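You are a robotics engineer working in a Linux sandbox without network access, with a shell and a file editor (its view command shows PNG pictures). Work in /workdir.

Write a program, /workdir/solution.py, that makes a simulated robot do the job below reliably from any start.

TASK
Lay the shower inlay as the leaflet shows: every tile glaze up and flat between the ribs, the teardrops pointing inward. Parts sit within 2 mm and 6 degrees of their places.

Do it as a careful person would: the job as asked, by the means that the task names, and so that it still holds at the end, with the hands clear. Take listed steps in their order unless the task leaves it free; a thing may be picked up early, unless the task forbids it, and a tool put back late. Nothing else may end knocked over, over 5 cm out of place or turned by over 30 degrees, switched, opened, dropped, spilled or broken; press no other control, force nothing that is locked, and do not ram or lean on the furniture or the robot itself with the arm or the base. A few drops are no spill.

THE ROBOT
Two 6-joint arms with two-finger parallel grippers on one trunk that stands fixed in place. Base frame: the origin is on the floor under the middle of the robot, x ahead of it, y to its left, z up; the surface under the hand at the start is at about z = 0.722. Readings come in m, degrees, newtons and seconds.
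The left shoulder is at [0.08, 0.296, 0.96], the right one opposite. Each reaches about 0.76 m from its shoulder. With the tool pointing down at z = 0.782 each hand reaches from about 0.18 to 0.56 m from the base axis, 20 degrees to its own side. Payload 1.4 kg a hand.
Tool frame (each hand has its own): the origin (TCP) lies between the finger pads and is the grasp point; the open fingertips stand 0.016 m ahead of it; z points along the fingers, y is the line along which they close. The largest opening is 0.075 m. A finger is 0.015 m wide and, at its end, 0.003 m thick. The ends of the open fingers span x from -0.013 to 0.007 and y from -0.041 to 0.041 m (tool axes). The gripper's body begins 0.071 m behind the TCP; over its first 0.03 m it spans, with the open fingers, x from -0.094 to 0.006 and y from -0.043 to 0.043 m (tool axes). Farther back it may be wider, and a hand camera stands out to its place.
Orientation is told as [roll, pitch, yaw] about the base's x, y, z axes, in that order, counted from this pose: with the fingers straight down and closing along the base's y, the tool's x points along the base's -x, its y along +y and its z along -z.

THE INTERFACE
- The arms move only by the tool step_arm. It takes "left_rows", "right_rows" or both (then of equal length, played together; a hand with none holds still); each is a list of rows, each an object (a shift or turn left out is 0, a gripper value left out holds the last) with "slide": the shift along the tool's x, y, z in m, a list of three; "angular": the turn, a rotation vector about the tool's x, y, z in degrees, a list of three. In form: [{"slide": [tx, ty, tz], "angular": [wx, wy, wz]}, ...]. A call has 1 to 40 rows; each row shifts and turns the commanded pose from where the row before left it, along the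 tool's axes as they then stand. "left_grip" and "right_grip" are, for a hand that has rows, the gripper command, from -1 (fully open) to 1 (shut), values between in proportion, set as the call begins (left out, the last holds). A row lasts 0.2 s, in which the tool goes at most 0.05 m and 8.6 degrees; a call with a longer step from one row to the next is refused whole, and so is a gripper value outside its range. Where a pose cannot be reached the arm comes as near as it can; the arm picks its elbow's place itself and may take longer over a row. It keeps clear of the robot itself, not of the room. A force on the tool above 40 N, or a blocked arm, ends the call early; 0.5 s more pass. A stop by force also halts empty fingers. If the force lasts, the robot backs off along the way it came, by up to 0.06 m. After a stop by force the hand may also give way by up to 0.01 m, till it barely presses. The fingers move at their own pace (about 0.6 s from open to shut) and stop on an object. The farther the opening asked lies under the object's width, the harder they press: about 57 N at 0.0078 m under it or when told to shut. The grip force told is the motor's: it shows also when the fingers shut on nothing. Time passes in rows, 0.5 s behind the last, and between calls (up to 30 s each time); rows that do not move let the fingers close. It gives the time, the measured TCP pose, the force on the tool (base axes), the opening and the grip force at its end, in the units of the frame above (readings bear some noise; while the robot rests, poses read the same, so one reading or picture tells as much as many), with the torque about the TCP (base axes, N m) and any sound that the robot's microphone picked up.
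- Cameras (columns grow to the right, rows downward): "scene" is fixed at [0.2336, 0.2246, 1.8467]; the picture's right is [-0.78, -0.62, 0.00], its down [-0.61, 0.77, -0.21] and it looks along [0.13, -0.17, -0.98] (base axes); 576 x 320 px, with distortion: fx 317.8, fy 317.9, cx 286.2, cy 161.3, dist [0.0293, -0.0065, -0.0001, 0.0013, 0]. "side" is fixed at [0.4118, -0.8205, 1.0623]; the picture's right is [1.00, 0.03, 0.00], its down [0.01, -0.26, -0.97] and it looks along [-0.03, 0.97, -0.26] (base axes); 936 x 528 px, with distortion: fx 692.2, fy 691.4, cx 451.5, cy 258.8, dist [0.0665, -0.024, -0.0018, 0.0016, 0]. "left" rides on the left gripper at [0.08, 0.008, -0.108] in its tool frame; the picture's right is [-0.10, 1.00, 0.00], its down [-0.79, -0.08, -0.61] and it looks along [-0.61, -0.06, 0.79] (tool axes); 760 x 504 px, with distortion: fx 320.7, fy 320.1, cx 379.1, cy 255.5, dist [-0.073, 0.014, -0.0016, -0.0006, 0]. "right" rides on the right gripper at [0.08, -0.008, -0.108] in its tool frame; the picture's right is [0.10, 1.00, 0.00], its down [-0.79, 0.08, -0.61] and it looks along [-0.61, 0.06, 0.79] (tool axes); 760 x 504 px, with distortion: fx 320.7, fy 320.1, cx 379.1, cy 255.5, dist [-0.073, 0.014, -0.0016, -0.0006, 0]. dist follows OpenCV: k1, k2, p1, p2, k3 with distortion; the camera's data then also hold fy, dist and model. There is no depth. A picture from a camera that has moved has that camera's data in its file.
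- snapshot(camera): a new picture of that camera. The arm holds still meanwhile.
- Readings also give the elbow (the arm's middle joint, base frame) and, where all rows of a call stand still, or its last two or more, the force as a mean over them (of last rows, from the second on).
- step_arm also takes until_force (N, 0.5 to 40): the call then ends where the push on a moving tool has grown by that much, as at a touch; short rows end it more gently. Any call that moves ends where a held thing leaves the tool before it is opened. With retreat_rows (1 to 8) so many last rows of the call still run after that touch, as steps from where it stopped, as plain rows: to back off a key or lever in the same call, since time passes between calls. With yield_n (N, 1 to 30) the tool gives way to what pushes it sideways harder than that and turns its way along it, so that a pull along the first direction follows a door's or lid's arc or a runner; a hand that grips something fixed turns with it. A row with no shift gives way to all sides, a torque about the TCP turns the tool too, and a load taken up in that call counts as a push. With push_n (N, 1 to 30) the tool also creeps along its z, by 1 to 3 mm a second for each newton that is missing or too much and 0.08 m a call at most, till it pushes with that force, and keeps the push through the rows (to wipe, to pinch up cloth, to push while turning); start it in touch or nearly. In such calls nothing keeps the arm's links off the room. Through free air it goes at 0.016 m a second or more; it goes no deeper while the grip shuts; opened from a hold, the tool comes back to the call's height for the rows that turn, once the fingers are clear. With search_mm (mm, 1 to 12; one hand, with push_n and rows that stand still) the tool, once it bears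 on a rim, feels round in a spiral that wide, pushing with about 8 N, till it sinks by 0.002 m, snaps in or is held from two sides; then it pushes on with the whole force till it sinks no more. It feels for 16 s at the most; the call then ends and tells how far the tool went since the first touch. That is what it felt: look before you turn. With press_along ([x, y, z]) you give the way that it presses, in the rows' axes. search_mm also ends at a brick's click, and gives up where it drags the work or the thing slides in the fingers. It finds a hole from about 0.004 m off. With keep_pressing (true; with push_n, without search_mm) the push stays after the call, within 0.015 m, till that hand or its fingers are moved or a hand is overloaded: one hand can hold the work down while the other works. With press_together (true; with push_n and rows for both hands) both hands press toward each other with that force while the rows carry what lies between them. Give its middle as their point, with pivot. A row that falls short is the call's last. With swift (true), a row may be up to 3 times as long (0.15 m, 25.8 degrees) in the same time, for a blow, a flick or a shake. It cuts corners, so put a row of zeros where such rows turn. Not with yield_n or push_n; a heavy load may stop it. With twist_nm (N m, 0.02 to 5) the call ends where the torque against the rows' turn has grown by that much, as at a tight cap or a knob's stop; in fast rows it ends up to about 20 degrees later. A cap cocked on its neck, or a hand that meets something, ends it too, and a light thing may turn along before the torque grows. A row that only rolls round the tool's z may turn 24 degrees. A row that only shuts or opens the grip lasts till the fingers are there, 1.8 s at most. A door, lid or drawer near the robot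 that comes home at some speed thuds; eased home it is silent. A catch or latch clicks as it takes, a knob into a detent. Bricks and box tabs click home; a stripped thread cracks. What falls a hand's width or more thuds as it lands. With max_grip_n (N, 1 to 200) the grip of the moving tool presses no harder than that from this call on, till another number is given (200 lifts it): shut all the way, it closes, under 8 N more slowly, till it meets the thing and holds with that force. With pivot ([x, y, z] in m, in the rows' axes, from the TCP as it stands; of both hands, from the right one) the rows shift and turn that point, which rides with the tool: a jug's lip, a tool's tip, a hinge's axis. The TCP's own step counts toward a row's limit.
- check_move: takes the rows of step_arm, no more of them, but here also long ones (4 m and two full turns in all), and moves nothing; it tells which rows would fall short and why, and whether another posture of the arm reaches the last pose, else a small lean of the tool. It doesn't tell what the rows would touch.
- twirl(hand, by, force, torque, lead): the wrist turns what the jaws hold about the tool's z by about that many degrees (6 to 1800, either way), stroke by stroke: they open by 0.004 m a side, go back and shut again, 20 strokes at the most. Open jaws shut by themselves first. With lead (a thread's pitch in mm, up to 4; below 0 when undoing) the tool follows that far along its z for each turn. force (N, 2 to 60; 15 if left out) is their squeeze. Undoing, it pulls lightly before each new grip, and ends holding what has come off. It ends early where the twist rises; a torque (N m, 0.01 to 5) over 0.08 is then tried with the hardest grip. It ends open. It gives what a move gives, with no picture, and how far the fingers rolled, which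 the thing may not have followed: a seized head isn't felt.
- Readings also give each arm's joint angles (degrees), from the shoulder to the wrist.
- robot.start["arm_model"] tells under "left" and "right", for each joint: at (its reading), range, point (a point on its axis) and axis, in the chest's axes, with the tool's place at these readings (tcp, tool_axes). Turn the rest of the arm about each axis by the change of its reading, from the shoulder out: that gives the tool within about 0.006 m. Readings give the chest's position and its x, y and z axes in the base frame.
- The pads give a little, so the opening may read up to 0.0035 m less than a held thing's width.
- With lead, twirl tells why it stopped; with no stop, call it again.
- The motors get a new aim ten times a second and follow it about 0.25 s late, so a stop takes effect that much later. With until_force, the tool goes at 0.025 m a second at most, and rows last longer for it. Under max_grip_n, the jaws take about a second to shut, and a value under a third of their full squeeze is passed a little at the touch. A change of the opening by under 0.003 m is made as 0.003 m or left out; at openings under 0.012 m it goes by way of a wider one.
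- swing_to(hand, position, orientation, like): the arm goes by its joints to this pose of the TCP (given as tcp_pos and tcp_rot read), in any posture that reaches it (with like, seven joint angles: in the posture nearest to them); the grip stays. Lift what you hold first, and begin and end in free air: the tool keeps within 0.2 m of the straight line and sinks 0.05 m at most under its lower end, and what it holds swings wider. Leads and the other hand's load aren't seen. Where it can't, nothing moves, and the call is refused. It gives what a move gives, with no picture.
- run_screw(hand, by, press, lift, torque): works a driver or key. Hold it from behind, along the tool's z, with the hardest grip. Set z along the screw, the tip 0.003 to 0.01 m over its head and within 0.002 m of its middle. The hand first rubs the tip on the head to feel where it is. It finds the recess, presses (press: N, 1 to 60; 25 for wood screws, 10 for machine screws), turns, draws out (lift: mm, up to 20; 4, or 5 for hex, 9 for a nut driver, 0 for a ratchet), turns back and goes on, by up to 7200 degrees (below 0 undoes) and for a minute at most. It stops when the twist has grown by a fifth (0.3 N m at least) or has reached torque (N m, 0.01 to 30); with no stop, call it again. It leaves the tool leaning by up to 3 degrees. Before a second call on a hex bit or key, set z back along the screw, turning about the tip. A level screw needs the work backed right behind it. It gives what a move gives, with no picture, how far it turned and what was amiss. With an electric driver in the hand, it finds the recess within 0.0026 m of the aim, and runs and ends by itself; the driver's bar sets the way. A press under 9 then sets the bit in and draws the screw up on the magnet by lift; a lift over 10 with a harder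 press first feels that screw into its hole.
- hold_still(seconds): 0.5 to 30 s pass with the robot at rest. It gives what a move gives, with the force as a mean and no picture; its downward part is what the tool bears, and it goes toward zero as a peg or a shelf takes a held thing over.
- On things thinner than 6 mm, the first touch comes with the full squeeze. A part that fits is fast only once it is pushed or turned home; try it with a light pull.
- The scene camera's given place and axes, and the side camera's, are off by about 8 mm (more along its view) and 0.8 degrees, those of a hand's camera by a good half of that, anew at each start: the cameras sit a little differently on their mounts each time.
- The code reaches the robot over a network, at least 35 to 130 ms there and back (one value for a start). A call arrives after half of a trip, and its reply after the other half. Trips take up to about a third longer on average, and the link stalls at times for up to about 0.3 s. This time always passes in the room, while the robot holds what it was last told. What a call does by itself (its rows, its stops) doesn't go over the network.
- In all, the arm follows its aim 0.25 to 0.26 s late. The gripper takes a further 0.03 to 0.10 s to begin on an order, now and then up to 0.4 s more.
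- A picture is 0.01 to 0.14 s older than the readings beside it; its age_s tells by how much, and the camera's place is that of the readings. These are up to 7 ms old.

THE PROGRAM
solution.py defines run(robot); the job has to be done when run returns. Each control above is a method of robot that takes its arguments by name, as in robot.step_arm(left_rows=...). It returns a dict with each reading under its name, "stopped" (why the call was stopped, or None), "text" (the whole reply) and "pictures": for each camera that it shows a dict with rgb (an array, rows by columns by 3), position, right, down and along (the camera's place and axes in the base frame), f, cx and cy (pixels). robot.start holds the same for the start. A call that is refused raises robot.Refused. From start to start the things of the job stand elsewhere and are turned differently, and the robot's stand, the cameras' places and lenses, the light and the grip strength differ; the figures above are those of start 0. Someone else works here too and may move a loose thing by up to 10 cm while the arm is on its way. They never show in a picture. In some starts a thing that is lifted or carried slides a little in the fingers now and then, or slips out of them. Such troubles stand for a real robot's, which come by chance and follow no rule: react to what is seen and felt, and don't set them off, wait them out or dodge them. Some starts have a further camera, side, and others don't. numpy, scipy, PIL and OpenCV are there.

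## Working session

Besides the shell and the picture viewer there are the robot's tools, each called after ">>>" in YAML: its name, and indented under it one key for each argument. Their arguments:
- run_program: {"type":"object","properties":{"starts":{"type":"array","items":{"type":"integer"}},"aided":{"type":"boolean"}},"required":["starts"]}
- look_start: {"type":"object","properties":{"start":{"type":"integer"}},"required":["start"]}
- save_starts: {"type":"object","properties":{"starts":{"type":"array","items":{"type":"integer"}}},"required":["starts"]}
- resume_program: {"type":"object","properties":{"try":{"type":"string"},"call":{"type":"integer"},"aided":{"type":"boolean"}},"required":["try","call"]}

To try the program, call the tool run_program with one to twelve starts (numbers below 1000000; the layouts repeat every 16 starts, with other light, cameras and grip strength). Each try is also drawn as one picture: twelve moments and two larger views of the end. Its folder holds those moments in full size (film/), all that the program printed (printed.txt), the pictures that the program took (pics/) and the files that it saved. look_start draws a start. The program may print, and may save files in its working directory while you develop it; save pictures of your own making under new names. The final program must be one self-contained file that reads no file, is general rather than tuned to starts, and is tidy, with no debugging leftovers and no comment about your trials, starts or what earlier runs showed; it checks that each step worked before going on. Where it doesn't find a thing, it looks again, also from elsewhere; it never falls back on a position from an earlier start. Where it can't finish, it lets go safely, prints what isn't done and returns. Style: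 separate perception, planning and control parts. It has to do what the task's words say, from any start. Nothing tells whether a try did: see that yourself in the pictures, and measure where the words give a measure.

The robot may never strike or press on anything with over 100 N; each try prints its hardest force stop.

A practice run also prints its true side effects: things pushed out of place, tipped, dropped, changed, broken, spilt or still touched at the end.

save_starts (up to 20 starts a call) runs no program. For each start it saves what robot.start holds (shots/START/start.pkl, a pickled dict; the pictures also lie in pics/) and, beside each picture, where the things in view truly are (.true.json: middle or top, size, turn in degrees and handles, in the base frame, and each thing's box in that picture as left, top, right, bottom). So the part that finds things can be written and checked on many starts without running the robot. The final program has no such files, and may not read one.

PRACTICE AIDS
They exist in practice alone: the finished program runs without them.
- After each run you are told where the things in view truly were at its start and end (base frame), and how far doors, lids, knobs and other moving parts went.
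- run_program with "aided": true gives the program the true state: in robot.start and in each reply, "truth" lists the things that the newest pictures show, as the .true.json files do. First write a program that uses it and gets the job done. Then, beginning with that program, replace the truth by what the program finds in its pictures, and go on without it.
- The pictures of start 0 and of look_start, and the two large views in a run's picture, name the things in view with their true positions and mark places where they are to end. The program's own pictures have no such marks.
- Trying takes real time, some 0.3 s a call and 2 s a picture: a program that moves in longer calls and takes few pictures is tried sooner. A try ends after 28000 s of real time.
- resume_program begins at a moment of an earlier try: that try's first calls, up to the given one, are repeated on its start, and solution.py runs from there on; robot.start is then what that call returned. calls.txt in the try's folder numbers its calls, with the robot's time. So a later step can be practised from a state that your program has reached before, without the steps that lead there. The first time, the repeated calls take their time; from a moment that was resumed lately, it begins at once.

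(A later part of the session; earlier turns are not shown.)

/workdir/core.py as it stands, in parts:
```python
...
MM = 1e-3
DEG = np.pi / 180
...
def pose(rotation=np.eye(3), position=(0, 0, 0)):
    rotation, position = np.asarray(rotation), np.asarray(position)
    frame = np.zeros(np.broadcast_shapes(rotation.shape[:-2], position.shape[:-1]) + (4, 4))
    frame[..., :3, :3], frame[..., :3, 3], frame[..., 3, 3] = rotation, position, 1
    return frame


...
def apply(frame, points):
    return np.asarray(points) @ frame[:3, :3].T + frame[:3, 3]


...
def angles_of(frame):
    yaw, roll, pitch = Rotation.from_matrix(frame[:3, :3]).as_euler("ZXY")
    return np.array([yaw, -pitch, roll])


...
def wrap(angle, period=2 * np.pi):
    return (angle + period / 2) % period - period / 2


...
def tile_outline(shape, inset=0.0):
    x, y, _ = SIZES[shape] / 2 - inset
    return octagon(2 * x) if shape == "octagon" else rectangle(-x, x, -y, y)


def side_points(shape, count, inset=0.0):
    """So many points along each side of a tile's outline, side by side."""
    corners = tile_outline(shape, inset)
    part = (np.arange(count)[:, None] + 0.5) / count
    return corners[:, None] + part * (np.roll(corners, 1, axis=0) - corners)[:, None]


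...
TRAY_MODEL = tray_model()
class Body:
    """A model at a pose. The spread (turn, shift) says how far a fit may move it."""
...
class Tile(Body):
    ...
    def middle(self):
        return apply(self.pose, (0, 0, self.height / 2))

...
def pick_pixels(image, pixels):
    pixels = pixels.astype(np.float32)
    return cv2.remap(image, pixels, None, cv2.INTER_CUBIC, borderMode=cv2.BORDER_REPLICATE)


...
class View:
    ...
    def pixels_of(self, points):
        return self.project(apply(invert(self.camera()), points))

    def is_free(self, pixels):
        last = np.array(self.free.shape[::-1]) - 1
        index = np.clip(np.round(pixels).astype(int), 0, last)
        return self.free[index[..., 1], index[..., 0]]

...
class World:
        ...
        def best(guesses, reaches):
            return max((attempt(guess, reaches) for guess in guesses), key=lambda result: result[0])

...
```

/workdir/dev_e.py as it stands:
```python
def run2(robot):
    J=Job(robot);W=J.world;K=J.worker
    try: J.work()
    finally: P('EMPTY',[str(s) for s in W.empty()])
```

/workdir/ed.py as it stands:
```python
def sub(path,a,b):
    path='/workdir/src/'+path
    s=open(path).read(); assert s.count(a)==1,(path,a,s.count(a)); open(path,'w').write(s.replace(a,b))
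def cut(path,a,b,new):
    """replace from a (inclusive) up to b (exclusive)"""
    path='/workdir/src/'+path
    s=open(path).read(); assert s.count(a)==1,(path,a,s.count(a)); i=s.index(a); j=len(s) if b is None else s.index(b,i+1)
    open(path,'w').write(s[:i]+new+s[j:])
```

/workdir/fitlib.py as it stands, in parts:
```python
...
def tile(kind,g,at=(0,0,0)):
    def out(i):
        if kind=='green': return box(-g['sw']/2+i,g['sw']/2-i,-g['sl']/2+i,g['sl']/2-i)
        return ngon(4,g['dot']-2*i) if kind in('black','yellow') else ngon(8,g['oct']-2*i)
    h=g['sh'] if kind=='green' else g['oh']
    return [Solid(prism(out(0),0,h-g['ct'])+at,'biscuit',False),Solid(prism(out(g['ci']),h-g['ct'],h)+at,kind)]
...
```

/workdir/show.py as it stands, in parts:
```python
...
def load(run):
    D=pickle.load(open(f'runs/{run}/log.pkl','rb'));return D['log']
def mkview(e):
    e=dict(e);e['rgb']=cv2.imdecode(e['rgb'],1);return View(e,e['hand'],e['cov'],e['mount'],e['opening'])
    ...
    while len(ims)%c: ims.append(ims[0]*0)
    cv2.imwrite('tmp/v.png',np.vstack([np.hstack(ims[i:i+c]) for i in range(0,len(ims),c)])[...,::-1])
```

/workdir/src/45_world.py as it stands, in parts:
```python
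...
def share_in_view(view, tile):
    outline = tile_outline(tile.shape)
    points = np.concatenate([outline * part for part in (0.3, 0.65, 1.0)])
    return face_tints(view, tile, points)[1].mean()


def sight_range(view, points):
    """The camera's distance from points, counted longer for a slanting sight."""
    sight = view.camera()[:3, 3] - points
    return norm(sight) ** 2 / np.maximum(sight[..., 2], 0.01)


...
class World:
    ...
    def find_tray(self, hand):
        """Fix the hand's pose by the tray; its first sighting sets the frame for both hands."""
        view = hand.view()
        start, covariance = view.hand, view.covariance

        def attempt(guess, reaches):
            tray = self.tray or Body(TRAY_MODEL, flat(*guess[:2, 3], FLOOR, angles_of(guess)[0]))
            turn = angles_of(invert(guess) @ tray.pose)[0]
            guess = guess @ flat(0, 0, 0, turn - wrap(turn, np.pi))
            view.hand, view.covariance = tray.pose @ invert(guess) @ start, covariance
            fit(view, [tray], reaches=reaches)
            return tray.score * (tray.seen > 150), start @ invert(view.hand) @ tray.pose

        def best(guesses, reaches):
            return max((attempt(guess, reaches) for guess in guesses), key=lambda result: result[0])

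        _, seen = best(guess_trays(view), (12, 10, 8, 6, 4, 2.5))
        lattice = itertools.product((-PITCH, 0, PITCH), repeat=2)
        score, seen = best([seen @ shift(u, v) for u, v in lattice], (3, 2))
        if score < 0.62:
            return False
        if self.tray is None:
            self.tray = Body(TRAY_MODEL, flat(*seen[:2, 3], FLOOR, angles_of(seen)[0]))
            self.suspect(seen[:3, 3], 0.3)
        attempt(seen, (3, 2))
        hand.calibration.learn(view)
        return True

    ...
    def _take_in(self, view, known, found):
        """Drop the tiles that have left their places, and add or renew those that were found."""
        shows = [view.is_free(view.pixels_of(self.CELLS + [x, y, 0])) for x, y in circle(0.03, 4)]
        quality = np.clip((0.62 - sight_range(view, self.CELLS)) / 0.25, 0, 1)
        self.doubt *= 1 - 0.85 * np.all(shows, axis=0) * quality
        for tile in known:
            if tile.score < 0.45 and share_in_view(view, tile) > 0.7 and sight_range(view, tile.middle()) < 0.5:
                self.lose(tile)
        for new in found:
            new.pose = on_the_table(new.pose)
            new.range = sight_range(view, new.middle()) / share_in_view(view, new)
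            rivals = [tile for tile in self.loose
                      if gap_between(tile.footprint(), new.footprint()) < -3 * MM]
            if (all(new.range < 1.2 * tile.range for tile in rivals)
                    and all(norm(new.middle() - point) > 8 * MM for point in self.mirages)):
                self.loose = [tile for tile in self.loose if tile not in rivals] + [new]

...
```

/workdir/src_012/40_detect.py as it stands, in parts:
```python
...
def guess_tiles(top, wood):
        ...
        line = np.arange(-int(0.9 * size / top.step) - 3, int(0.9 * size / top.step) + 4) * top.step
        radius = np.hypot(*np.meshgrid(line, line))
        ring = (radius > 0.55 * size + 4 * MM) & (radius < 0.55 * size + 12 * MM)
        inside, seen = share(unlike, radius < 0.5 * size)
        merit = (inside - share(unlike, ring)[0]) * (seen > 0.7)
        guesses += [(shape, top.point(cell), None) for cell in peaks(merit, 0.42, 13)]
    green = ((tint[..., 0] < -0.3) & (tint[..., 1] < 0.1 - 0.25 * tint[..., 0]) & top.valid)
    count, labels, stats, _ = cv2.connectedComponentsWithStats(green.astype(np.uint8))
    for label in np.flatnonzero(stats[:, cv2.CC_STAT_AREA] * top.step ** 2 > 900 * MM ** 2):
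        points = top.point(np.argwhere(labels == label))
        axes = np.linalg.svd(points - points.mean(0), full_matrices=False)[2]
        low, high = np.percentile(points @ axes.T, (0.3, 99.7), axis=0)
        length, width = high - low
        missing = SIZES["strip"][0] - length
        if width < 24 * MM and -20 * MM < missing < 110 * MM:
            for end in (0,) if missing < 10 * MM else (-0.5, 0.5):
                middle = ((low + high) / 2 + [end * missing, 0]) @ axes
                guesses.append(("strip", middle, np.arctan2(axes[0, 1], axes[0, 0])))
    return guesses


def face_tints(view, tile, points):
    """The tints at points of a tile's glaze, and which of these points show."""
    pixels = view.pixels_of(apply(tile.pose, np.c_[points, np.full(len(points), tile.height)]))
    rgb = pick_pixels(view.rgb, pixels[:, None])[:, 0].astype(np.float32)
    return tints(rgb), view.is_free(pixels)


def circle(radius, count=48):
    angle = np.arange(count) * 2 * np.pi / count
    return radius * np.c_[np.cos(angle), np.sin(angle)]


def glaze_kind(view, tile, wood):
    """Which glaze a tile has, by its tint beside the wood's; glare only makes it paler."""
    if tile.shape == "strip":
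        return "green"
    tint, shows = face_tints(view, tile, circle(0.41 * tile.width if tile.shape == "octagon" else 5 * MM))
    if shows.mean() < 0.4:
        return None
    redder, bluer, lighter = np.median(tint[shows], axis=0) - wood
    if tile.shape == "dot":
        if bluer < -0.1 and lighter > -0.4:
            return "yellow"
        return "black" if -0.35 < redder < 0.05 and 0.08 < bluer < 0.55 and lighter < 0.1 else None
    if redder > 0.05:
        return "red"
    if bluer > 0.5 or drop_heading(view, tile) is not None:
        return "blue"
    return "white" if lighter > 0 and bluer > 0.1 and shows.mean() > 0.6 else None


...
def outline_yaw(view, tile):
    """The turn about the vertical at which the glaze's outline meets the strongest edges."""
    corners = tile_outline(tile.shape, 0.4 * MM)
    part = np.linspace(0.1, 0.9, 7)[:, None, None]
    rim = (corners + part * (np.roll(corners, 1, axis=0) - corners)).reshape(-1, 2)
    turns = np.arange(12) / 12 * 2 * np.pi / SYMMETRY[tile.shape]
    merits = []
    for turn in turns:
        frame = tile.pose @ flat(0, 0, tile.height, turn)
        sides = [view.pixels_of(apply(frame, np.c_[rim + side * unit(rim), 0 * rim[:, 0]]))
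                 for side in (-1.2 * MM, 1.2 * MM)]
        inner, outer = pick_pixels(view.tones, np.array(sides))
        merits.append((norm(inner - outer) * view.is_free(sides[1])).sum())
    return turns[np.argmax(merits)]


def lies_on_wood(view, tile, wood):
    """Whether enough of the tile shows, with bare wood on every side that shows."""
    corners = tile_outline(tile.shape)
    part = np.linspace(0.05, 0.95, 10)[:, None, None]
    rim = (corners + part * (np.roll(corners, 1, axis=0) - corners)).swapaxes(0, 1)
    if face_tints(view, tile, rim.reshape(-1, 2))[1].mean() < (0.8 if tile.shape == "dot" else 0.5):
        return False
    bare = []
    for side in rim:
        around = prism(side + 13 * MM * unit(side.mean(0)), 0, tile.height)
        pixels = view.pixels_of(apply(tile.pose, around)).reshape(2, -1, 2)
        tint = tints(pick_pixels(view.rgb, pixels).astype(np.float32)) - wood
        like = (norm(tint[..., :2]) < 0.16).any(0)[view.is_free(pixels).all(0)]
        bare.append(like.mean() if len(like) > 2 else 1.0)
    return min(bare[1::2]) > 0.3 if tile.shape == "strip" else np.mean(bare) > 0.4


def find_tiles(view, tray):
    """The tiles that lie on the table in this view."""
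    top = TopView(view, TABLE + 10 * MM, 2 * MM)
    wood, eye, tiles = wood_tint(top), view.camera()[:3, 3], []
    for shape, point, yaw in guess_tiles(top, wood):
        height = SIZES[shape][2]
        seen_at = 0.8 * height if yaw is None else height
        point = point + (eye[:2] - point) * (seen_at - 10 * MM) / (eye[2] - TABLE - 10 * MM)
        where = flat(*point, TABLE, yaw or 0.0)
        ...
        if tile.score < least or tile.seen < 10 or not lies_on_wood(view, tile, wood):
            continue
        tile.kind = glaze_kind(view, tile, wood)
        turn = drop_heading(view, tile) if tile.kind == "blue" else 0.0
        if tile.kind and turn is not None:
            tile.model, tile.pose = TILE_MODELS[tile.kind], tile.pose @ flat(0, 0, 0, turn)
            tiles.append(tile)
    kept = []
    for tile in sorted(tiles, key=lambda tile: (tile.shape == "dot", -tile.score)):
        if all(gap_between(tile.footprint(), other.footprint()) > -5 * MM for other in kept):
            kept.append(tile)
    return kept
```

```bash
cd /workdir && python - <<'E'
import sys; sys.path.insert(0,'/workdir')
from ed import *
d='40_detect.py'
sub(d,'> 900 * MM ** 2','> 600 * MM ** 2')
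sub(d,'-20 * MM < missing < 110 * MM','-20 * MM < missing < 170 * MM')
cut(d,'''    if tile.shape == "strip":
        return "green"''','''    if tile.shape == "dot":
        if bluer''','''    points = circle(5 * MM if tile.shape == "dot" else 0.41 * tile.width) * [tile.length / tile.width, 1]
    tint, shows = face_tints(view, tile, points)
    if shows.mean() < (0.15 if tile.shape == "strip" else 0.4):
        return None
    redder, bluer, lighter = np.median(tint[shows], axis=0) - wood
    if tile.shape == "strip":
        return "green" if bluer < 0.18 else None
''')
cut(d,'''    corners = tile_outline(tile.shape, 0.4 * MM)''','''    turns = np.arange(12)''','''    rim = side_points(tile.shape, 7, 0.4 * MM).reshape(-1, 2)
''')
cut(d,'''    corners = tile_outline(tile.shape)
    part = np.linspace(0.05''','''        return False
    bare''','''    rim, least = side_points(tile.shape, 10), {"dot": 0.8, "octagon": 0.5, "strip": 0.15}[tile.shape]
    if face_tints(view, tile, rim.reshape(-1, 2))[1].mean() < least:
''')
sub(d,'''def find_tiles(view, tray):''','''def shows_end(view, tile):
    """Whether the picture tells where a strip lies along its length."""
    ends = np.outer((1, -1), (tile.length / 2 + 3 * MM, 0))
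    return tile.shape != "strip" or face_tints(view, tile, ends)[1].any()


def find_tiles(view, tray):''')
sub(d,'key=lambda tile: (tile.shape == "dot", -tile.score)):','key=lambda tile: (tile.shape == "dot", -tile.score - 0.1 * shows_end(view, tile))):')
w='45_world.py'
sub(w,'''            new.range = sight_range(view, new.middle()) / share_in_view(view, new)
''','''            new.range = sight_range(view, new.middle()) / max(share_in_view(view, new), 0.1)
            new.range += not shows_end(view, new)
''')
sub(w,'''    outline = tile_outline(tile.shape)
    points = np.concatenate([outline * part for part in (0.3, 0.65, 1.0)])
''','''    points = side_points(tile.shape, 8)[1::2].reshape(-1, 2)
    points = np.r_[points, points * 0.5]
''')
E
python build.py dev_common.py dev_e.py; cat > z2.py <<'E'
from show import *
for run in sys.argv[1:]:
    L=load(run)
    for n,e in enumerate(L[:40]):
        if e['load']: continue
        v=mkview(e);F=find_tiles(v,Body(TRAY_MODEL,e['tray']))
        s=[f'({t.pose[0,3]/MM:.0f},{t.pose[1,3]/MM:.0f},{wrap(angles_of(t.pose)[0],np.pi)/DEG:.0f}) sc{t.score:.2f} sh{share_in_view(v,t):.2f} end{int(shows_end(v,t))}' for t in F if t.kind=='green']
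        if s: print(run,n,*s)
E
python z2.py 012_start13 012_start6 | cut -c5-
```

```text
True 2261 lines
start13 1 (654,161,86) sc1.00 sh0.94 end1
start13 2 (654,161,86) sc1.00 sh1.00 end1 (730,-27,-84) sc1.00 sh0.22 end1
start13 3 (655,162,86) sc1.00 sh0.94 end1
start13 5 (655,161,86) sc1.00 sh0.88 end1
start13 6 (731,-28,-84) sc1.00 sh0.94 end1
start13 7 (736,-29,-84) sc1.00 sh0.62 end1 (658,163,86) sc1.00 sh0.91 end1
start13 8 (655,160,86) sc1.00 sh0.97 end1 (732,-28,-84) sc1.00 sh0.31 end1
start13 9 (731,-27,-84) sc1.00 sh0.59 end1
start13 14 (655,159,85) sc0.96 sh0.72 end1
start13 17 (743,-12,-83) sc0.99 sh0.94 end1
start13 18 (729,-20,-83) sc0.95 sh0.38 end1
start13 20 (742,-18,-83) sc1.00 sh0.97 end1
start13 21 (729,-15,-84) sc0.98 sh0.88 end0
start13 22 (732,-57,-84) sc0.97 sh0.50 end0
start13 23 (720,58,-84) sc0.96 sh0.41 end0
start13 24 (720,58,-84) sc0.96 sh0.41 end0
start13 25 (738,-85,-84) sc1.00 sh0.62 end0
start13 29 (743,-14,-83) sc1.00 sh0.88 end0
start13 30 (742,-18,-84) sc1.00 sh0.53 end1
start13 31 (741,-18,-83) sc1.00 sh1.00 end1
start6 0 (719,-149,82) sc1.00 sh1.00 end1
start6 1 (700,294,-1) sc1.00 sh0.88 end1 (719,-149,82) sc1.00 sh1.00 end1
start6 2 (700,294,-1) sc1.00 sh0.72 end1
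start6 3 (700,294,-1) sc1.00 sh1.00 end1
start6 4 (699,293,-1) sc0.95 sh0.75 end1
start6 5 (700,293,-1) sc1.00 sh0.94 end1
start6 8 (719,-147,82) sc1.00 sh0.62 end1
start6 11 (698,293,-1) sc0.93 sh0.16 end1
start6 16 (682,295,-1) sc0.94 sh1.00 end1
start6 20 (682,294,-1) sc1.00 sh1.00 end1
start6 23 (682,294,-1) sc0.93 sh0.94 end1
start6 24 (682,294,-1) sc0.88 sh1.00 end1
```

>>> run_program:
  starts: [0,1,3,6,9,11]

```text
start 0: the program ran to its end; ended at 1187 s after 875 calls; force stops 0; side effects: none; picture: runs/017_start0/film.png
truly, at the start (base frame, m): teardrop tile middle [0.288, -0.143, 0.727], turned 15.0 degrees; white octagon tile middle [0.486, -0.044, 0.727], turned -91.0 degrees; white octagon tile middle [0.385, 0.423, 0.727], turned -92.0 degrees; teardrop tile middle [0.299, 0.321, 0.727], turned 90.0 degrees; white octagon tile middle [0.295, -0.026, 0.727], turned -79.0 degrees; red octagon tile middle [0.565, -0.144, 0.727], turned -90.0 degrees; red octagon tile middle [0.261, 0.401, 0.727], turned -104.0 degrees; white octagon tile middle [0.408, -0.059, 0.727], turned -89.0 degrees; teardrop tile middle [0.612, 0.214, 0.727], turned -149.0 degrees; white octagon tile middle [0.498, 0.342, 0.727], turned -88.0 degrees; white octagon tile middle [0.461, 0.421, 0.727], turned -79.0 degrees; teardrop tile middle [0.411, -0.144, 0.727], turned -172.0 degrees; black dot tile middle [0.349, -0.244, 0.727], turned -110.0 degrees; yellow dot tile middle [0.373, 0.536, 0.727], turned -71.0 degrees; black dot tile middle [0.279, -0.239, 0.727], turned -84.0 degrees; black dot tile middle [0.366, 0.481, 0.727], turned -65.0 degrees
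truly, at the end (base frame, m): teardrop tile middle [0.343, 0.055, 0.739], turned 45.0 degrees; white octagon tile middle [0.4, 0.056, 0.739], turned -90.0 degrees; white octagon tile middle [0.343, 0.17, 0.739], turned -90.0 degrees; teardrop tile middle [0.343, 0.226, 0.739], turned -45.0 degrees; white octagon tile middle [0.343, 0.113, 0.739], turned -90.0 degrees; red octagon tile middle [0.4, 0.112, 0.739], turned -91.0 degrees; red octagon tile middle [0.4, 0.169, 0.739], turned -90.0 degrees; white octagon tile middle [0.457, 0.113, 0.739], turned -90.0 degrees; teardrop tile middle [0.457, 0.226, 0.739], turned -136.0 degrees; white octagon tile middle [0.4, 0.226, 0.739], turned -90.0 degrees; white octagon tile middle [0.457, 0.169, 0.739], turned -89.0 degrees; teardrop tile middle [0.457, 0.055, 0.739], turned 136.0 degrees; black dot tile middle [0.371, 0.198, 0.739], turned -134.0 degrees; yellow dot tile middle [0.429, 0.141, 0.739], turned -45.0 degrees; black dot tile middle [0.371, 0.084, 0.739], turned -46.0 degrees; black dot tile middle [0.428, 0.198, 0.739], turned -45.0 degrees

start 1: the program ran to its end; ended at 1695 s after 917 calls; force stops 0; side effects: none; picture: runs/017_start1/film.png
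truly, at the start (base frame, m): teardrop tile middle [0.414, -0.259, 0.727], turned 109.0 degrees; white octagon tile middle [0.609, -0.152, 0.727], turned -60.0 degrees; white octagon tile middle [0.501, 0.331, 0.727], turned -73.0 degrees; teardrop tile middle [0.405, 0.226, 0.727], turned -140.0 degrees; white octagon tile middle [0.402, -0.158, 0.727], turned -93.0 degrees; red octagon tile middle [0.597, -0.256, 0.727], turned -101.0 degrees; red octagon tile middle [0.39, 0.34, 0.727], turned -101.0 degrees; white octagon tile middle [0.508, -0.146, 0.727], turned -93.0 degrees; teardrop tile middle [0.586, 0.239, 0.727], turned -176.0 degrees; white octagon tile middle [0.505, 0.253, 0.727], turned -93.0 degrees; white octagon tile middle [0.587, 0.323, 0.727], turned -110.0 degrees; teardrop tile middle [0.496, -0.229, 0.727], turned -95.0 degrees; black dot tile middle [0.488, -0.35, 0.727], turned -67.0 degrees; yellow dot tile middle [0.524, 0.421, 0.727], turned -96.0 degrees; black dot tile middle [0.366, -0.339, 0.727], turned 157.0 degrees; black dot tile middle [0.568, 0.395, 0.727], turned -124.0 degrees
truly, at the end (base frame, m): teardrop tile middle [0.558, -0.045, 0.739], turned 135.0 degrees; white octagon tile middle [0.558, 0.012, 0.739], turned -45.0 degrees; white octagon tile middle [0.443, 0.068, 0.739], turned -90.0 degrees; teardrop tile middle [0.443, 0.125, 0.739], turned -45.0 degrees; white octagon tile middle [0.501, -0.046, 0.739], turned -90.0 degrees; red octagon tile middle [0.501, 0.011, 0.739], turned -90.0 degrees; red octagon tile middle [0.5, 0.069, 0.739], turned -135.0 degrees; white octagon tile middle [0.443, 0.011, 0.739], turned -88.0 degrees; teardrop tile middle [0.557, 0.126, 0.739], turned -135.0 degrees;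 white octagon tile middle [0.501, 0.126, 0.739], turned -90.0 degrees; white octagon tile middle [0.557, 0.069, 0.739], turned -90.0 degrees; teardrop tile middle [0.443, -0.046, 0.739], turned 45.0 degrees; black dot tile middle [0.472, -0.016, 0.739], turned -45.0 degrees; yellow dot tile middle [0.472, 0.04, 0.739], turned -137.0 degrees; black dot tile middle [0.528, -0.017, 0.749], turned 135.0 degrees; black dot tile middle [0.529, 0.097, 0.739], turned -137.0 degrees

start 3: the program ran to its end; ended at 1141 s after 736 calls; force stops 0; side effects: none; picture: runs/017_start3/film.png
truly, at the start (base frame, m): teardrop tile middle [0.26, -0.304, 0.727], turned -47.0 degrees; white octagon tile middle [0.521, -0.102, 0.727], turned -60.0 degrees; white octagon tile middle [0.332, 0.296, 0.727], turned -79.0 degrees; teardrop tile middle [0.237, 0.179, 0.727], turned 112.0 degrees; white octagon tile middle [0.23, -0.215, 0.727], turned -94.0 degrees; red octagon tile middle [0.507, -0.312, 0.727], turned -129.0 degrees; red octagon tile middle [0.232, 0.27, 0.727], turned -109.0 degrees; white octagon tile middle [0.448, -0.223, 0.727], turned -66.0 degrees; teardrop tile middle [0.546, 0.132, 0.727], turned 152.0 degrees; white octagon tile middle [0.404, 0.165, 0.727], turned -77.0 degrees; white octagon tile middle [0.424, 0.262, 0.727], turned -102.0 degrees; teardrop tile middle [0.318, -0.206, 0.727], turned -103.0 degrees; black dot tile middle [0.42, -0.337, 0.727], turned -51.0 degrees; yellow dot tile middle [0.385, 0.367, 0.727], turned -54.0 degrees; black dot tile middle [0.209, -0.397, 0.727], turned -64.0 degrees; black dot tile middle [0.302, 0.383, 0.727], turned -99.0 degrees
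truly, at the end (base frame, m): teardrop tile middle [0.293, 0.076, 0.739], turned -45.0 degrees; white octagon tile middle [0.407, 0.018, 0.739], turned -91.0 degrees; white octagon tile middle [0.293, 0.018, 0.739], turned -90.0 degrees; teardrop tile middle [0.293, -0.095, 0.739], turned 45.0 degrees; white octagon tile middle [0.407, -0.038, 0.739], turned -45.0 degrees; red octagon tile middle [0.35, -0.039, 0.739], turned -135.0 degrees; red octagon tile middle [0.35, 0.019, 0.739], turned -135.0 degrees; white octagon tile middle [0.35, -0.096, 0.739], turned -45.0 degrees; teardrop tile middle [0.407, 0.076, 0.739], turned -135.0 degrees; white octagon tile middle [0.293, -0.038, 0.739], turned -90.0 degrees; white octagon tile middle [0.35, 0.075, 0.739], turned -90.0 degrees; teardrop tile middle [0.407, -0.095, 0.739], turned 135.0 degrees; black dot tile middle [0.379, 0.048, 0.739], turned -45.0 degrees; yellow dot tile middle [0.379, -0.01, 0.739], turned -45.0 degrees; black dot tile middle [0.321, -0.067, 0.739], turned -45.0 degrees; black dot tile middle [0.322, 0.047, 0.739], turned -135.0 degrees

start 6: the program ran to its end; ended at 5786 s after 2876 calls; force stops 2, the hardest at 40 N; side effects: none; picture: runs/017_start6/film.png
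truly, at the start (base frame, m): teardrop tile middle [0.413, -0.135, 0.727], turned 167.0 degrees; white octagon tile middle [0.621, -0.064, 0.727], turned -86.0 degrees; white octagon tile middle [0.501, 0.435, 0.727], turned -98.0 degrees; teardrop tile middle [0.397, 0.332, 0.727], turned -53.0 degrees; white octagon tile middle [0.395, -0.043, 0.727], turned -100.0 degrees; red octagon tile middle [0.569, -0.155, 0.727], turned -100.0 degrees; red octagon tile middle [0.396, 0.417, 0.727], turned -79.0 degrees; white octagon tile middle [0.518, -0.062, 0.727], turned -106.0 degrees; teardrop tile middle [0.581, 0.345, 0.727], turned -172.0 degrees; white octagon tile middle [0.498, 0.307, 0.727], turned -94.0 degrees; white octagon tile middle [0.669, 0.38, 0.727], turned -80.0 degrees; teardrop tile middle [0.491, -0.165, 0.727], turned -96.0 degrees; black dot tile middle [0.512, -0.226, 0.727], turned -79.0 degrees; yellow dot tile middle [0.416, 0.481, 0.727], turned -89.0 degrees; black dot tile middle [0.371, -0.232, 0.727], turned -120.0 degrees; black dot tile middle [0.585, 0.531, 0.727], turned -81.0 degrees
truly, at the end (base frame, m): teardrop tile middle [0.58, -0.01, 0.727], turned -169.0 degrees; white octagon tile middle [0.443, 0.167, 0.739], turned -90.0 degrees; white octagon tile middle [0.556, 0.167, 0.739], turned -89.0 degrees; teardrop tile middle [0.443, 0.224, 0.739], turned -46.0 degrees; white octagon tile middle [0.443, 0.111, 0.739], turned -90.0 degrees; red octagon tile middle [0.5, 0.111, 0.739], turned -89.0 degrees; red octagon tile middle [0.5, 0.167, 0.739], turned -90.0 degrees; white octagon tile middle [0.532, 0.054, 0.747], turned -117.0 degrees; teardrop tile middle [0.557, 0.225, 0.739], turned -135.0 degrees; white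 octagon tile middle [0.5, 0.224, 0.739], turned -90.0 degrees; white octagon tile middle [0.557, 0.111, 0.739], turned -90.0 degrees; teardrop tile middle [0.443, 0.053, 0.739], turned 45.0 degrees; black dot tile middle [0.471, 0.082, 0.739], turned -45.0 degrees; yellow dot tile middle [0.471, 0.139, 0.739], turned -45.0 degrees; black dot tile middle [0.471, 0.196, 0.739], turned -138.0 degrees; black dot tile middle [0.541, 0.216, 0.749], turned -39.0 degrees

start 9: the program ran to its end; ended at 1238 s after 802 calls; force stops 0; side effects: none; picture: runs/017_start9/film.png
truly, at the start (base frame, m): teardrop tile middle [0.227, -0.229, 0.727], turned -180.0 degrees; white octagon tile middle [0.529, -0.036, 0.727], turned -62.0 degrees; white octagon tile middle [0.339, 0.34, 0.727], turned -82.0 degrees; teardrop tile middle [0.215, 0.222, 0.727], turned 98.0 degrees; white octagon tile middle [0.243, -0.141, 0.727], turned -98.0 degrees; red octagon tile middle [0.457, -0.144, 0.727], turned -102.0 degrees; red octagon tile middle [0.242, 0.324, 0.727], turned -107.0 degrees; white octagon tile middle [0.348, -0.146, 0.727], turned -98.0 degrees; teardrop tile middle [0.448, 0.242, 0.727], turned -175.0 degrees; white octagon tile middle [0.325, 0.226, 0.727], turned -160.0 degrees; white octagon tile middle [0.442, 0.34, 0.727], turned -103.0 degrees; teardrop tile middle [0.474, -0.243, 0.727], turned -92.0 degrees; black dot tile middle [0.362, -0.274, 0.727], turned -50.0 degrees; yellow dot tile middle [0.381, 0.41, 0.727], turned -96.0 degrees; black dot tile middle [0.234, -0.337, 0.727], turned -77.0 degrees; black dot tile middle [0.418, 0.445, 0.727], turned -89.0 degrees
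truly, at the end (base frame, m): teardrop tile middle [0.408, -0.046, 0.739], turned 135.0 degrees; white octagon tile middle [0.406, 0.068, 0.739], turned -44.0 degrees; white octagon tile middle [0.35, 0.125, 0.739], turned -90.0 degrees; teardrop tile middle [0.293, -0.046, 0.739], turned 44.0 degrees; white octagon tile middle [0.35, -0.046, 0.739], turned -90.0 degrees; red octagon tile middle [0.35, 0.011, 0.739], turned -90.0 degrees; red octagon tile middle [0.349, 0.068, 0.739], turned -90.0 degrees; white octagon tile middle [0.292, 0.01, 0.739], turned -90.0 degrees; teardrop tile middle [0.406, 0.126, 0.739], turned -134.0 degrees; white octagon tile middle [0.406, 0.011, 0.739], turned -180.0 degrees; white octagon tile middle [0.293, 0.067, 0.739], turned -89.0 degrees; teardrop tile middle [0.292, 0.125, 0.739], turned -44.0 degrees; black dot tile middle [0.322, -0.018, 0.739], turned -46.0 degrees; yellow dot tile middle [0.378, 0.04, 0.739], turned -132.0 degrees; black dot tile middle [0.321, 0.096, 0.739], turned -45.0 degrees; black dot tile middle [0.378, 0.096, 0.739], turned -45.0 degrees

start 11: the program ran to its end; ended at 1258 s after 777 calls; force stops 0; side effects: none; picture: runs/017_start11/film.png
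truly, at the start (base frame, m): teardrop tile middle [0.377, -0.33, 0.727], turned 156.0 degrees; white octagon tile middle [0.586, -0.246, 0.727], turned -134.0 degrees; white octagon tile middle [0.51, 0.223, 0.727], turned -85.0 degrees; teardrop tile middle [0.359, 0.12, 0.727], turned 87.0 degrees; white octagon tile middle [0.416, -0.228, 0.727], turned 162.0 degrees; red octagon tile middle [0.582, -0.33, 0.727], turned -90.0 degrees; red octagon tile middle [0.41, 0.219, 0.727], turned -97.0 degrees; white octagon tile middle [0.499, -0.231, 0.727], turned -74.0 degrees; teardrop tile middle [0.583, 0.136, 0.727], turned 167.0 degrees; white octagon tile middle [0.438, 0.115, 0.727], turned -99.0 degrees; white octagon tile middle [0.672, 0.125, 0.727], turned -126.0 degrees; teardrop tile middle [0.507, -0.356, 0.727], turned -82.0 degrees; black dot tile middle [0.447, -0.329, 0.727], turned -81.0 degrees; yellow dot tile middle [0.573, 0.206, 0.727], turned 128.0 degrees; black dot tile middle [0.375, -0.392, 0.727], turned -88.0 degrees; black dot tile middle [0.605, 0.298, 0.727], turned 106.0 degrees
truly, at the end (base frame, m): teardrop tile middle [0.558, -0.145, 0.739], turned 135.0 degrees; white octagon tile middle [0.501, -0.145, 0.739], turned -135.0 degrees; white octagon tile middle [0.443, -0.031, 0.739], turned -91.0 degrees; teardrop tile middle [0.444, -0.145, 0.739], turned 46.0 degrees; white octagon tile middle [0.557, -0.089, 0.739], turned -180.0 degrees; red octagon tile middle [0.5, -0.088, 0.739], turned -89.0 degrees; red octagon tile middle [0.5, -0.031, 0.739], turned -90.0 degrees; white octagon tile middle [0.444, -0.089, 0.739], turned -89.0 degrees; teardrop tile middle [0.557, 0.026, 0.739], turned -135.0 degrees; white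 octagon tile middle [0.5, 0.026, 0.739], turned -135.0 degrees; white octagon tile middle [0.558, -0.031, 0.739], turned -135.0 degrees; teardrop tile middle [0.443, 0.026, 0.739], turned -44.0 degrees; black dot tile middle [0.471, -0.003, 0.739], turned -45.0 degrees; yellow dot tile middle [0.529, -0.06, 0.739], turned 135.0 degrees; black dot tile middle [0.472, -0.117, 0.739], turned -45.0 degrees; black dot tile middle [0.528, -0.003, 0.739], turned 45.0 degrees
```

```bash
cd /workdir; for s in 0 1 3 9 11; do echo == $s; grep -n "TROUBLE\|!!\|NOT FILLED\|EMPTY\|END\|NO PLAN\|drag\|Traceback" runs/017_start$s/log.txt | cut -c1-170 | head -14; done; echo; for s in 0 1 3 6 9 11; do echo $s waited $(grep -c WAITED runs/017_start$s/log.txt) of $(grep -c '^  #' runs/017_start$s/log.txt); done
```

```text
== 0
69:TROUBLE the tile did not come to its place
98:TROUBLE the tile did not come to its place
129:TROUBLE the tile did not come to its place
204:TROUBLE the tile did not come to its place
241:TROUBLE the tile did not come to its place
272:TROUBLE the tile did not come to its place
395:TROUBLE the tile did not come to its place
415:TROUBLE the tile is not where it was
438:  !! play right stopped in row 5 (right hand): the held thing left the tool; the commanded pose is now the measured one t: 594.2 | left_tcp_pos: [0.3396, 0.4397, 0.91
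439:TROUBLE the right hand did not get there
440:  !! play right stopped in row 13 (right hand): the force on the tool changed by as much as was asked; the commanded pose now lies on the row's line, as far along as 
508:TROUBLE the tile is not where it was
512:TROUBLE the tile is not where it was
670:CHECK black tile at (-28, -57) mm in the tray 17 NOT FILLED 301 3
== 1
68:TROUBLE the tile did not come to its place
97:TROUBLE the tile did not come to its place
126:TROUBLE the tile did not come to its place
166:PLAN drag green right 12.14 [730.89 -29.16 722.  ] [64.4 -0.   0. ] spot [-98.95  -2.09  17.35] att [-88.93   0.    30.  ] way [-45.   -77.94] None 6.1s t 90.4
216:TROUBLE the tile did not come to its place
306:TROUBLE the tile is not where it was
590:CHECK black tile at (28, -57) mm in the tray 15 NOT FILLED 261 3
591:PLAN drag black right 0.73 [525.01  -6.05 736.51] [ 42.76 -11.69   0.  ] spot [-3.92  0.   10.  ] att [32.28 20.    0.  ] way [3.08 2.85] black tile at (28, -57) mm i
593:TROUBLE the tile is not where it was
619:CHECK black tile at (28, -57) mm in the tray 15 NOT FILLED 277 3
626:PLAN drag black right 0.74 [527.18  -2.99 736.35] [42.48 11.45  0.03] spot [ 3.46  1.88 10.  ] att [32.68 20.    0.  ] way [-1.23 -3.45] black tile at (28, -57) mm in
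628:TROUBLE the tile is not where it was
659:NO PLAN ['black tile at (28, -57) mm in the tray', 'black tile at (-28, 57) mm in the tray'] [] 0.0s
660:TROUBLE no tile can be had
== 3
102:TROUBLE the tile did not come to its place
180:TROUBLE the tile is not where it was
204:TROUBLE the tile is not where it was
226:TROUBLE the tile is not where it was
230:TROUBLE the tile is not where it was
258:TROUBLE the tile is not where it was
264:TROUBLE the tile is not where it was
290:TROUBLE the tile is not where it was
296:TROUBLE the tile is not where it was
300:TROUBLE the tile is not where it was
306:TROUBLE the tile is not where it was
334:TROUBLE the tile is not where it was
472:TROUBLE the tile is not where it was
504:CHECK black tile at (-28, 57) mm in the tray 16 NOT FILLED 225 3
== 9
46:  !! play right stopped in row 5 (right hand): the held thing left the tool; the commanded pose is now the measured one t: 209.4 | left_tcp_pos: [0.3418, 0.4234, 0.917
47:TROUBLE the right hand did not get there
82:TROUBLE the tile did not come to its place
127:TROUBLE the tile did not come to its place
157:TROUBLE the tile did not come to its place
193:TROUBLE the tile did not come to its place
200:TROUBLE the tile did not come to its place
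207:TROUBLE the tile did not come to its place
208:  !! play left stopped in row 5 (left hand): the force on the tool changed by as much as was asked; the commanded pose now lies on the row's line, as far along as the
329:  !! play left stopped in row 6 (left hand): the held thing left the tool; the commanded pose is now the measured one t: 554.8 | left_tcp_pos: [0.327, 0.2237, 0.7889]
330:TROUBLE the left hand did not get there
331:  !! play left stopped in row 12 (left hand): the force on the tool changed by as much as was asked; the commanded pose now lies on the row's line, as far along as th
486:  !! play left None t: 797.8 | left_tcp_pos: [0.2181, 0.2287, 0.7699] | left_tcp_rot: [-3.6, 16.7, -82.9] | left_force: [0.2, 0.1, 0.1] | left_torque: [0.0, 0.01, -0.
488:  !! play left None t: 798.9 | left_tcp_pos: [0.2178, 0.2286, 0.7687] | left_tcp_rot: [-3.6, 16.7, -82.9] | left_force: [-0.5, 0.3, 0.3] | left_torque: [0.02, -0.01, 
== 11
43:TROUBLE the tile is not where it was
85:TROUBLE the tile did not come to its place
105:TROUBLE the tile did not come to its place
123:TROUBLE the tile did not come to its place
166:PLAN drag green right 8.43 [ 751.33 -202.52  722.  ] [72.77 -0.    0.  ] spot [  0.31 -11.88  18.01] att [-97.31  -0.    48.  ] way [-90.   0.] None 3.0s t 286.2
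181:TROUBLE the tile is not where it was
561:CHECK black tile at (-28, 57) mm in the tray 16 NOT FILLED 254 3
562:PLAN drag black right 0.55 [465.14  -7.13 738.36] [43.68 11.3  10.98] spot [ 2.67  2.78 10.  ] att [35.96 10.    0.  ] way [-0.1 -4.2] black tile at (-28, 57) mm in t
584:CHECK black tile at (-28, 57) mm in the tray 16 NOT FILLED 264 3
585:PLAN drag black right 0.54 [463.5  -10.85 736.52] [ 43.68 -11.73  -0.  ] spot [-3.92  0.   10.  ] att [35.6 10.   0. ] way [3.04 2.9 ] black tile at (-28, 57) mm in t
689:CHECK yellow tile at (28, 0) mm in the tray 18 NOT FILLED 311 3
690:PLAN drag yellow right 0.69 [522.27 -69.22 736.46] [ 43.68   0.   -11.44] spot [ 1.39 -1.9  11.12] att [11.34 10.   15.  ] way [-2.9   3.04] yellow tile at (28, 0) mm
701:EMPTY []
702:END cpu 83 looks 318

0 waited 0 of 371
1 waited 32 of 349
3 waited 0 of 300
6 waited 44 of 1174
9 waited 1 of 325
11 waited 1 of 318
```

```bash
cd /workdir && cat > ends.py <<'E'
"""last tray view of each run, rectified"""
from show import *
import glob
ims=[]
for run in sys.argv[1:]:
    fs=sorted(glob.glob(f'runs/{run}/film/*'));
    L=load(run);best=None
    for n in range(len(L)-1,max(len(L)-25,0),-1):
        e=L[n];v=mkview(e)
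        u,w=np.meshgrid(np.arange(-130,130,.7)*MM,np.arange(-125,125,.7)*MM)
        px=v.pixels_of(apply(e['tray'],np.stack([-w,-u,0*u+.01],-1)));f=v.is_free(px).mean()-.01*(len(L)-n)-.5*bool(e['load'])
        if best is None or f>best[0]: best=(f,n,pick_pixels(v.rgb,px))
    im=best[2];cv2.putText(im,f'{run} #{best[1]}',(4,14),0,.5,(255,255,0),1);ims.append(im)
c=min(4,len(ims))
while len(ims)%c: ims.append(ims[0]*0)
cv2.imwrite('tmp/v.png',np.vstack([np.hstack(ims[i:i+c]) for i in range(0,len(ims),c)])[...,::-1])
E
ls runs/017_start0/film; python -c "
from PIL import Image; print(Image.open('/workdir/runs/017_start0/film.png').size)"
```

```text
00_0s.png
01_56s.png
02_98s.png
03_143s.png
04_203s.png
05_293s.png
06_368s.png
07_515s.png
08_713s.png
09_877s.png
10_1025s.png
11_1187s.png
(1280, 1000)
```

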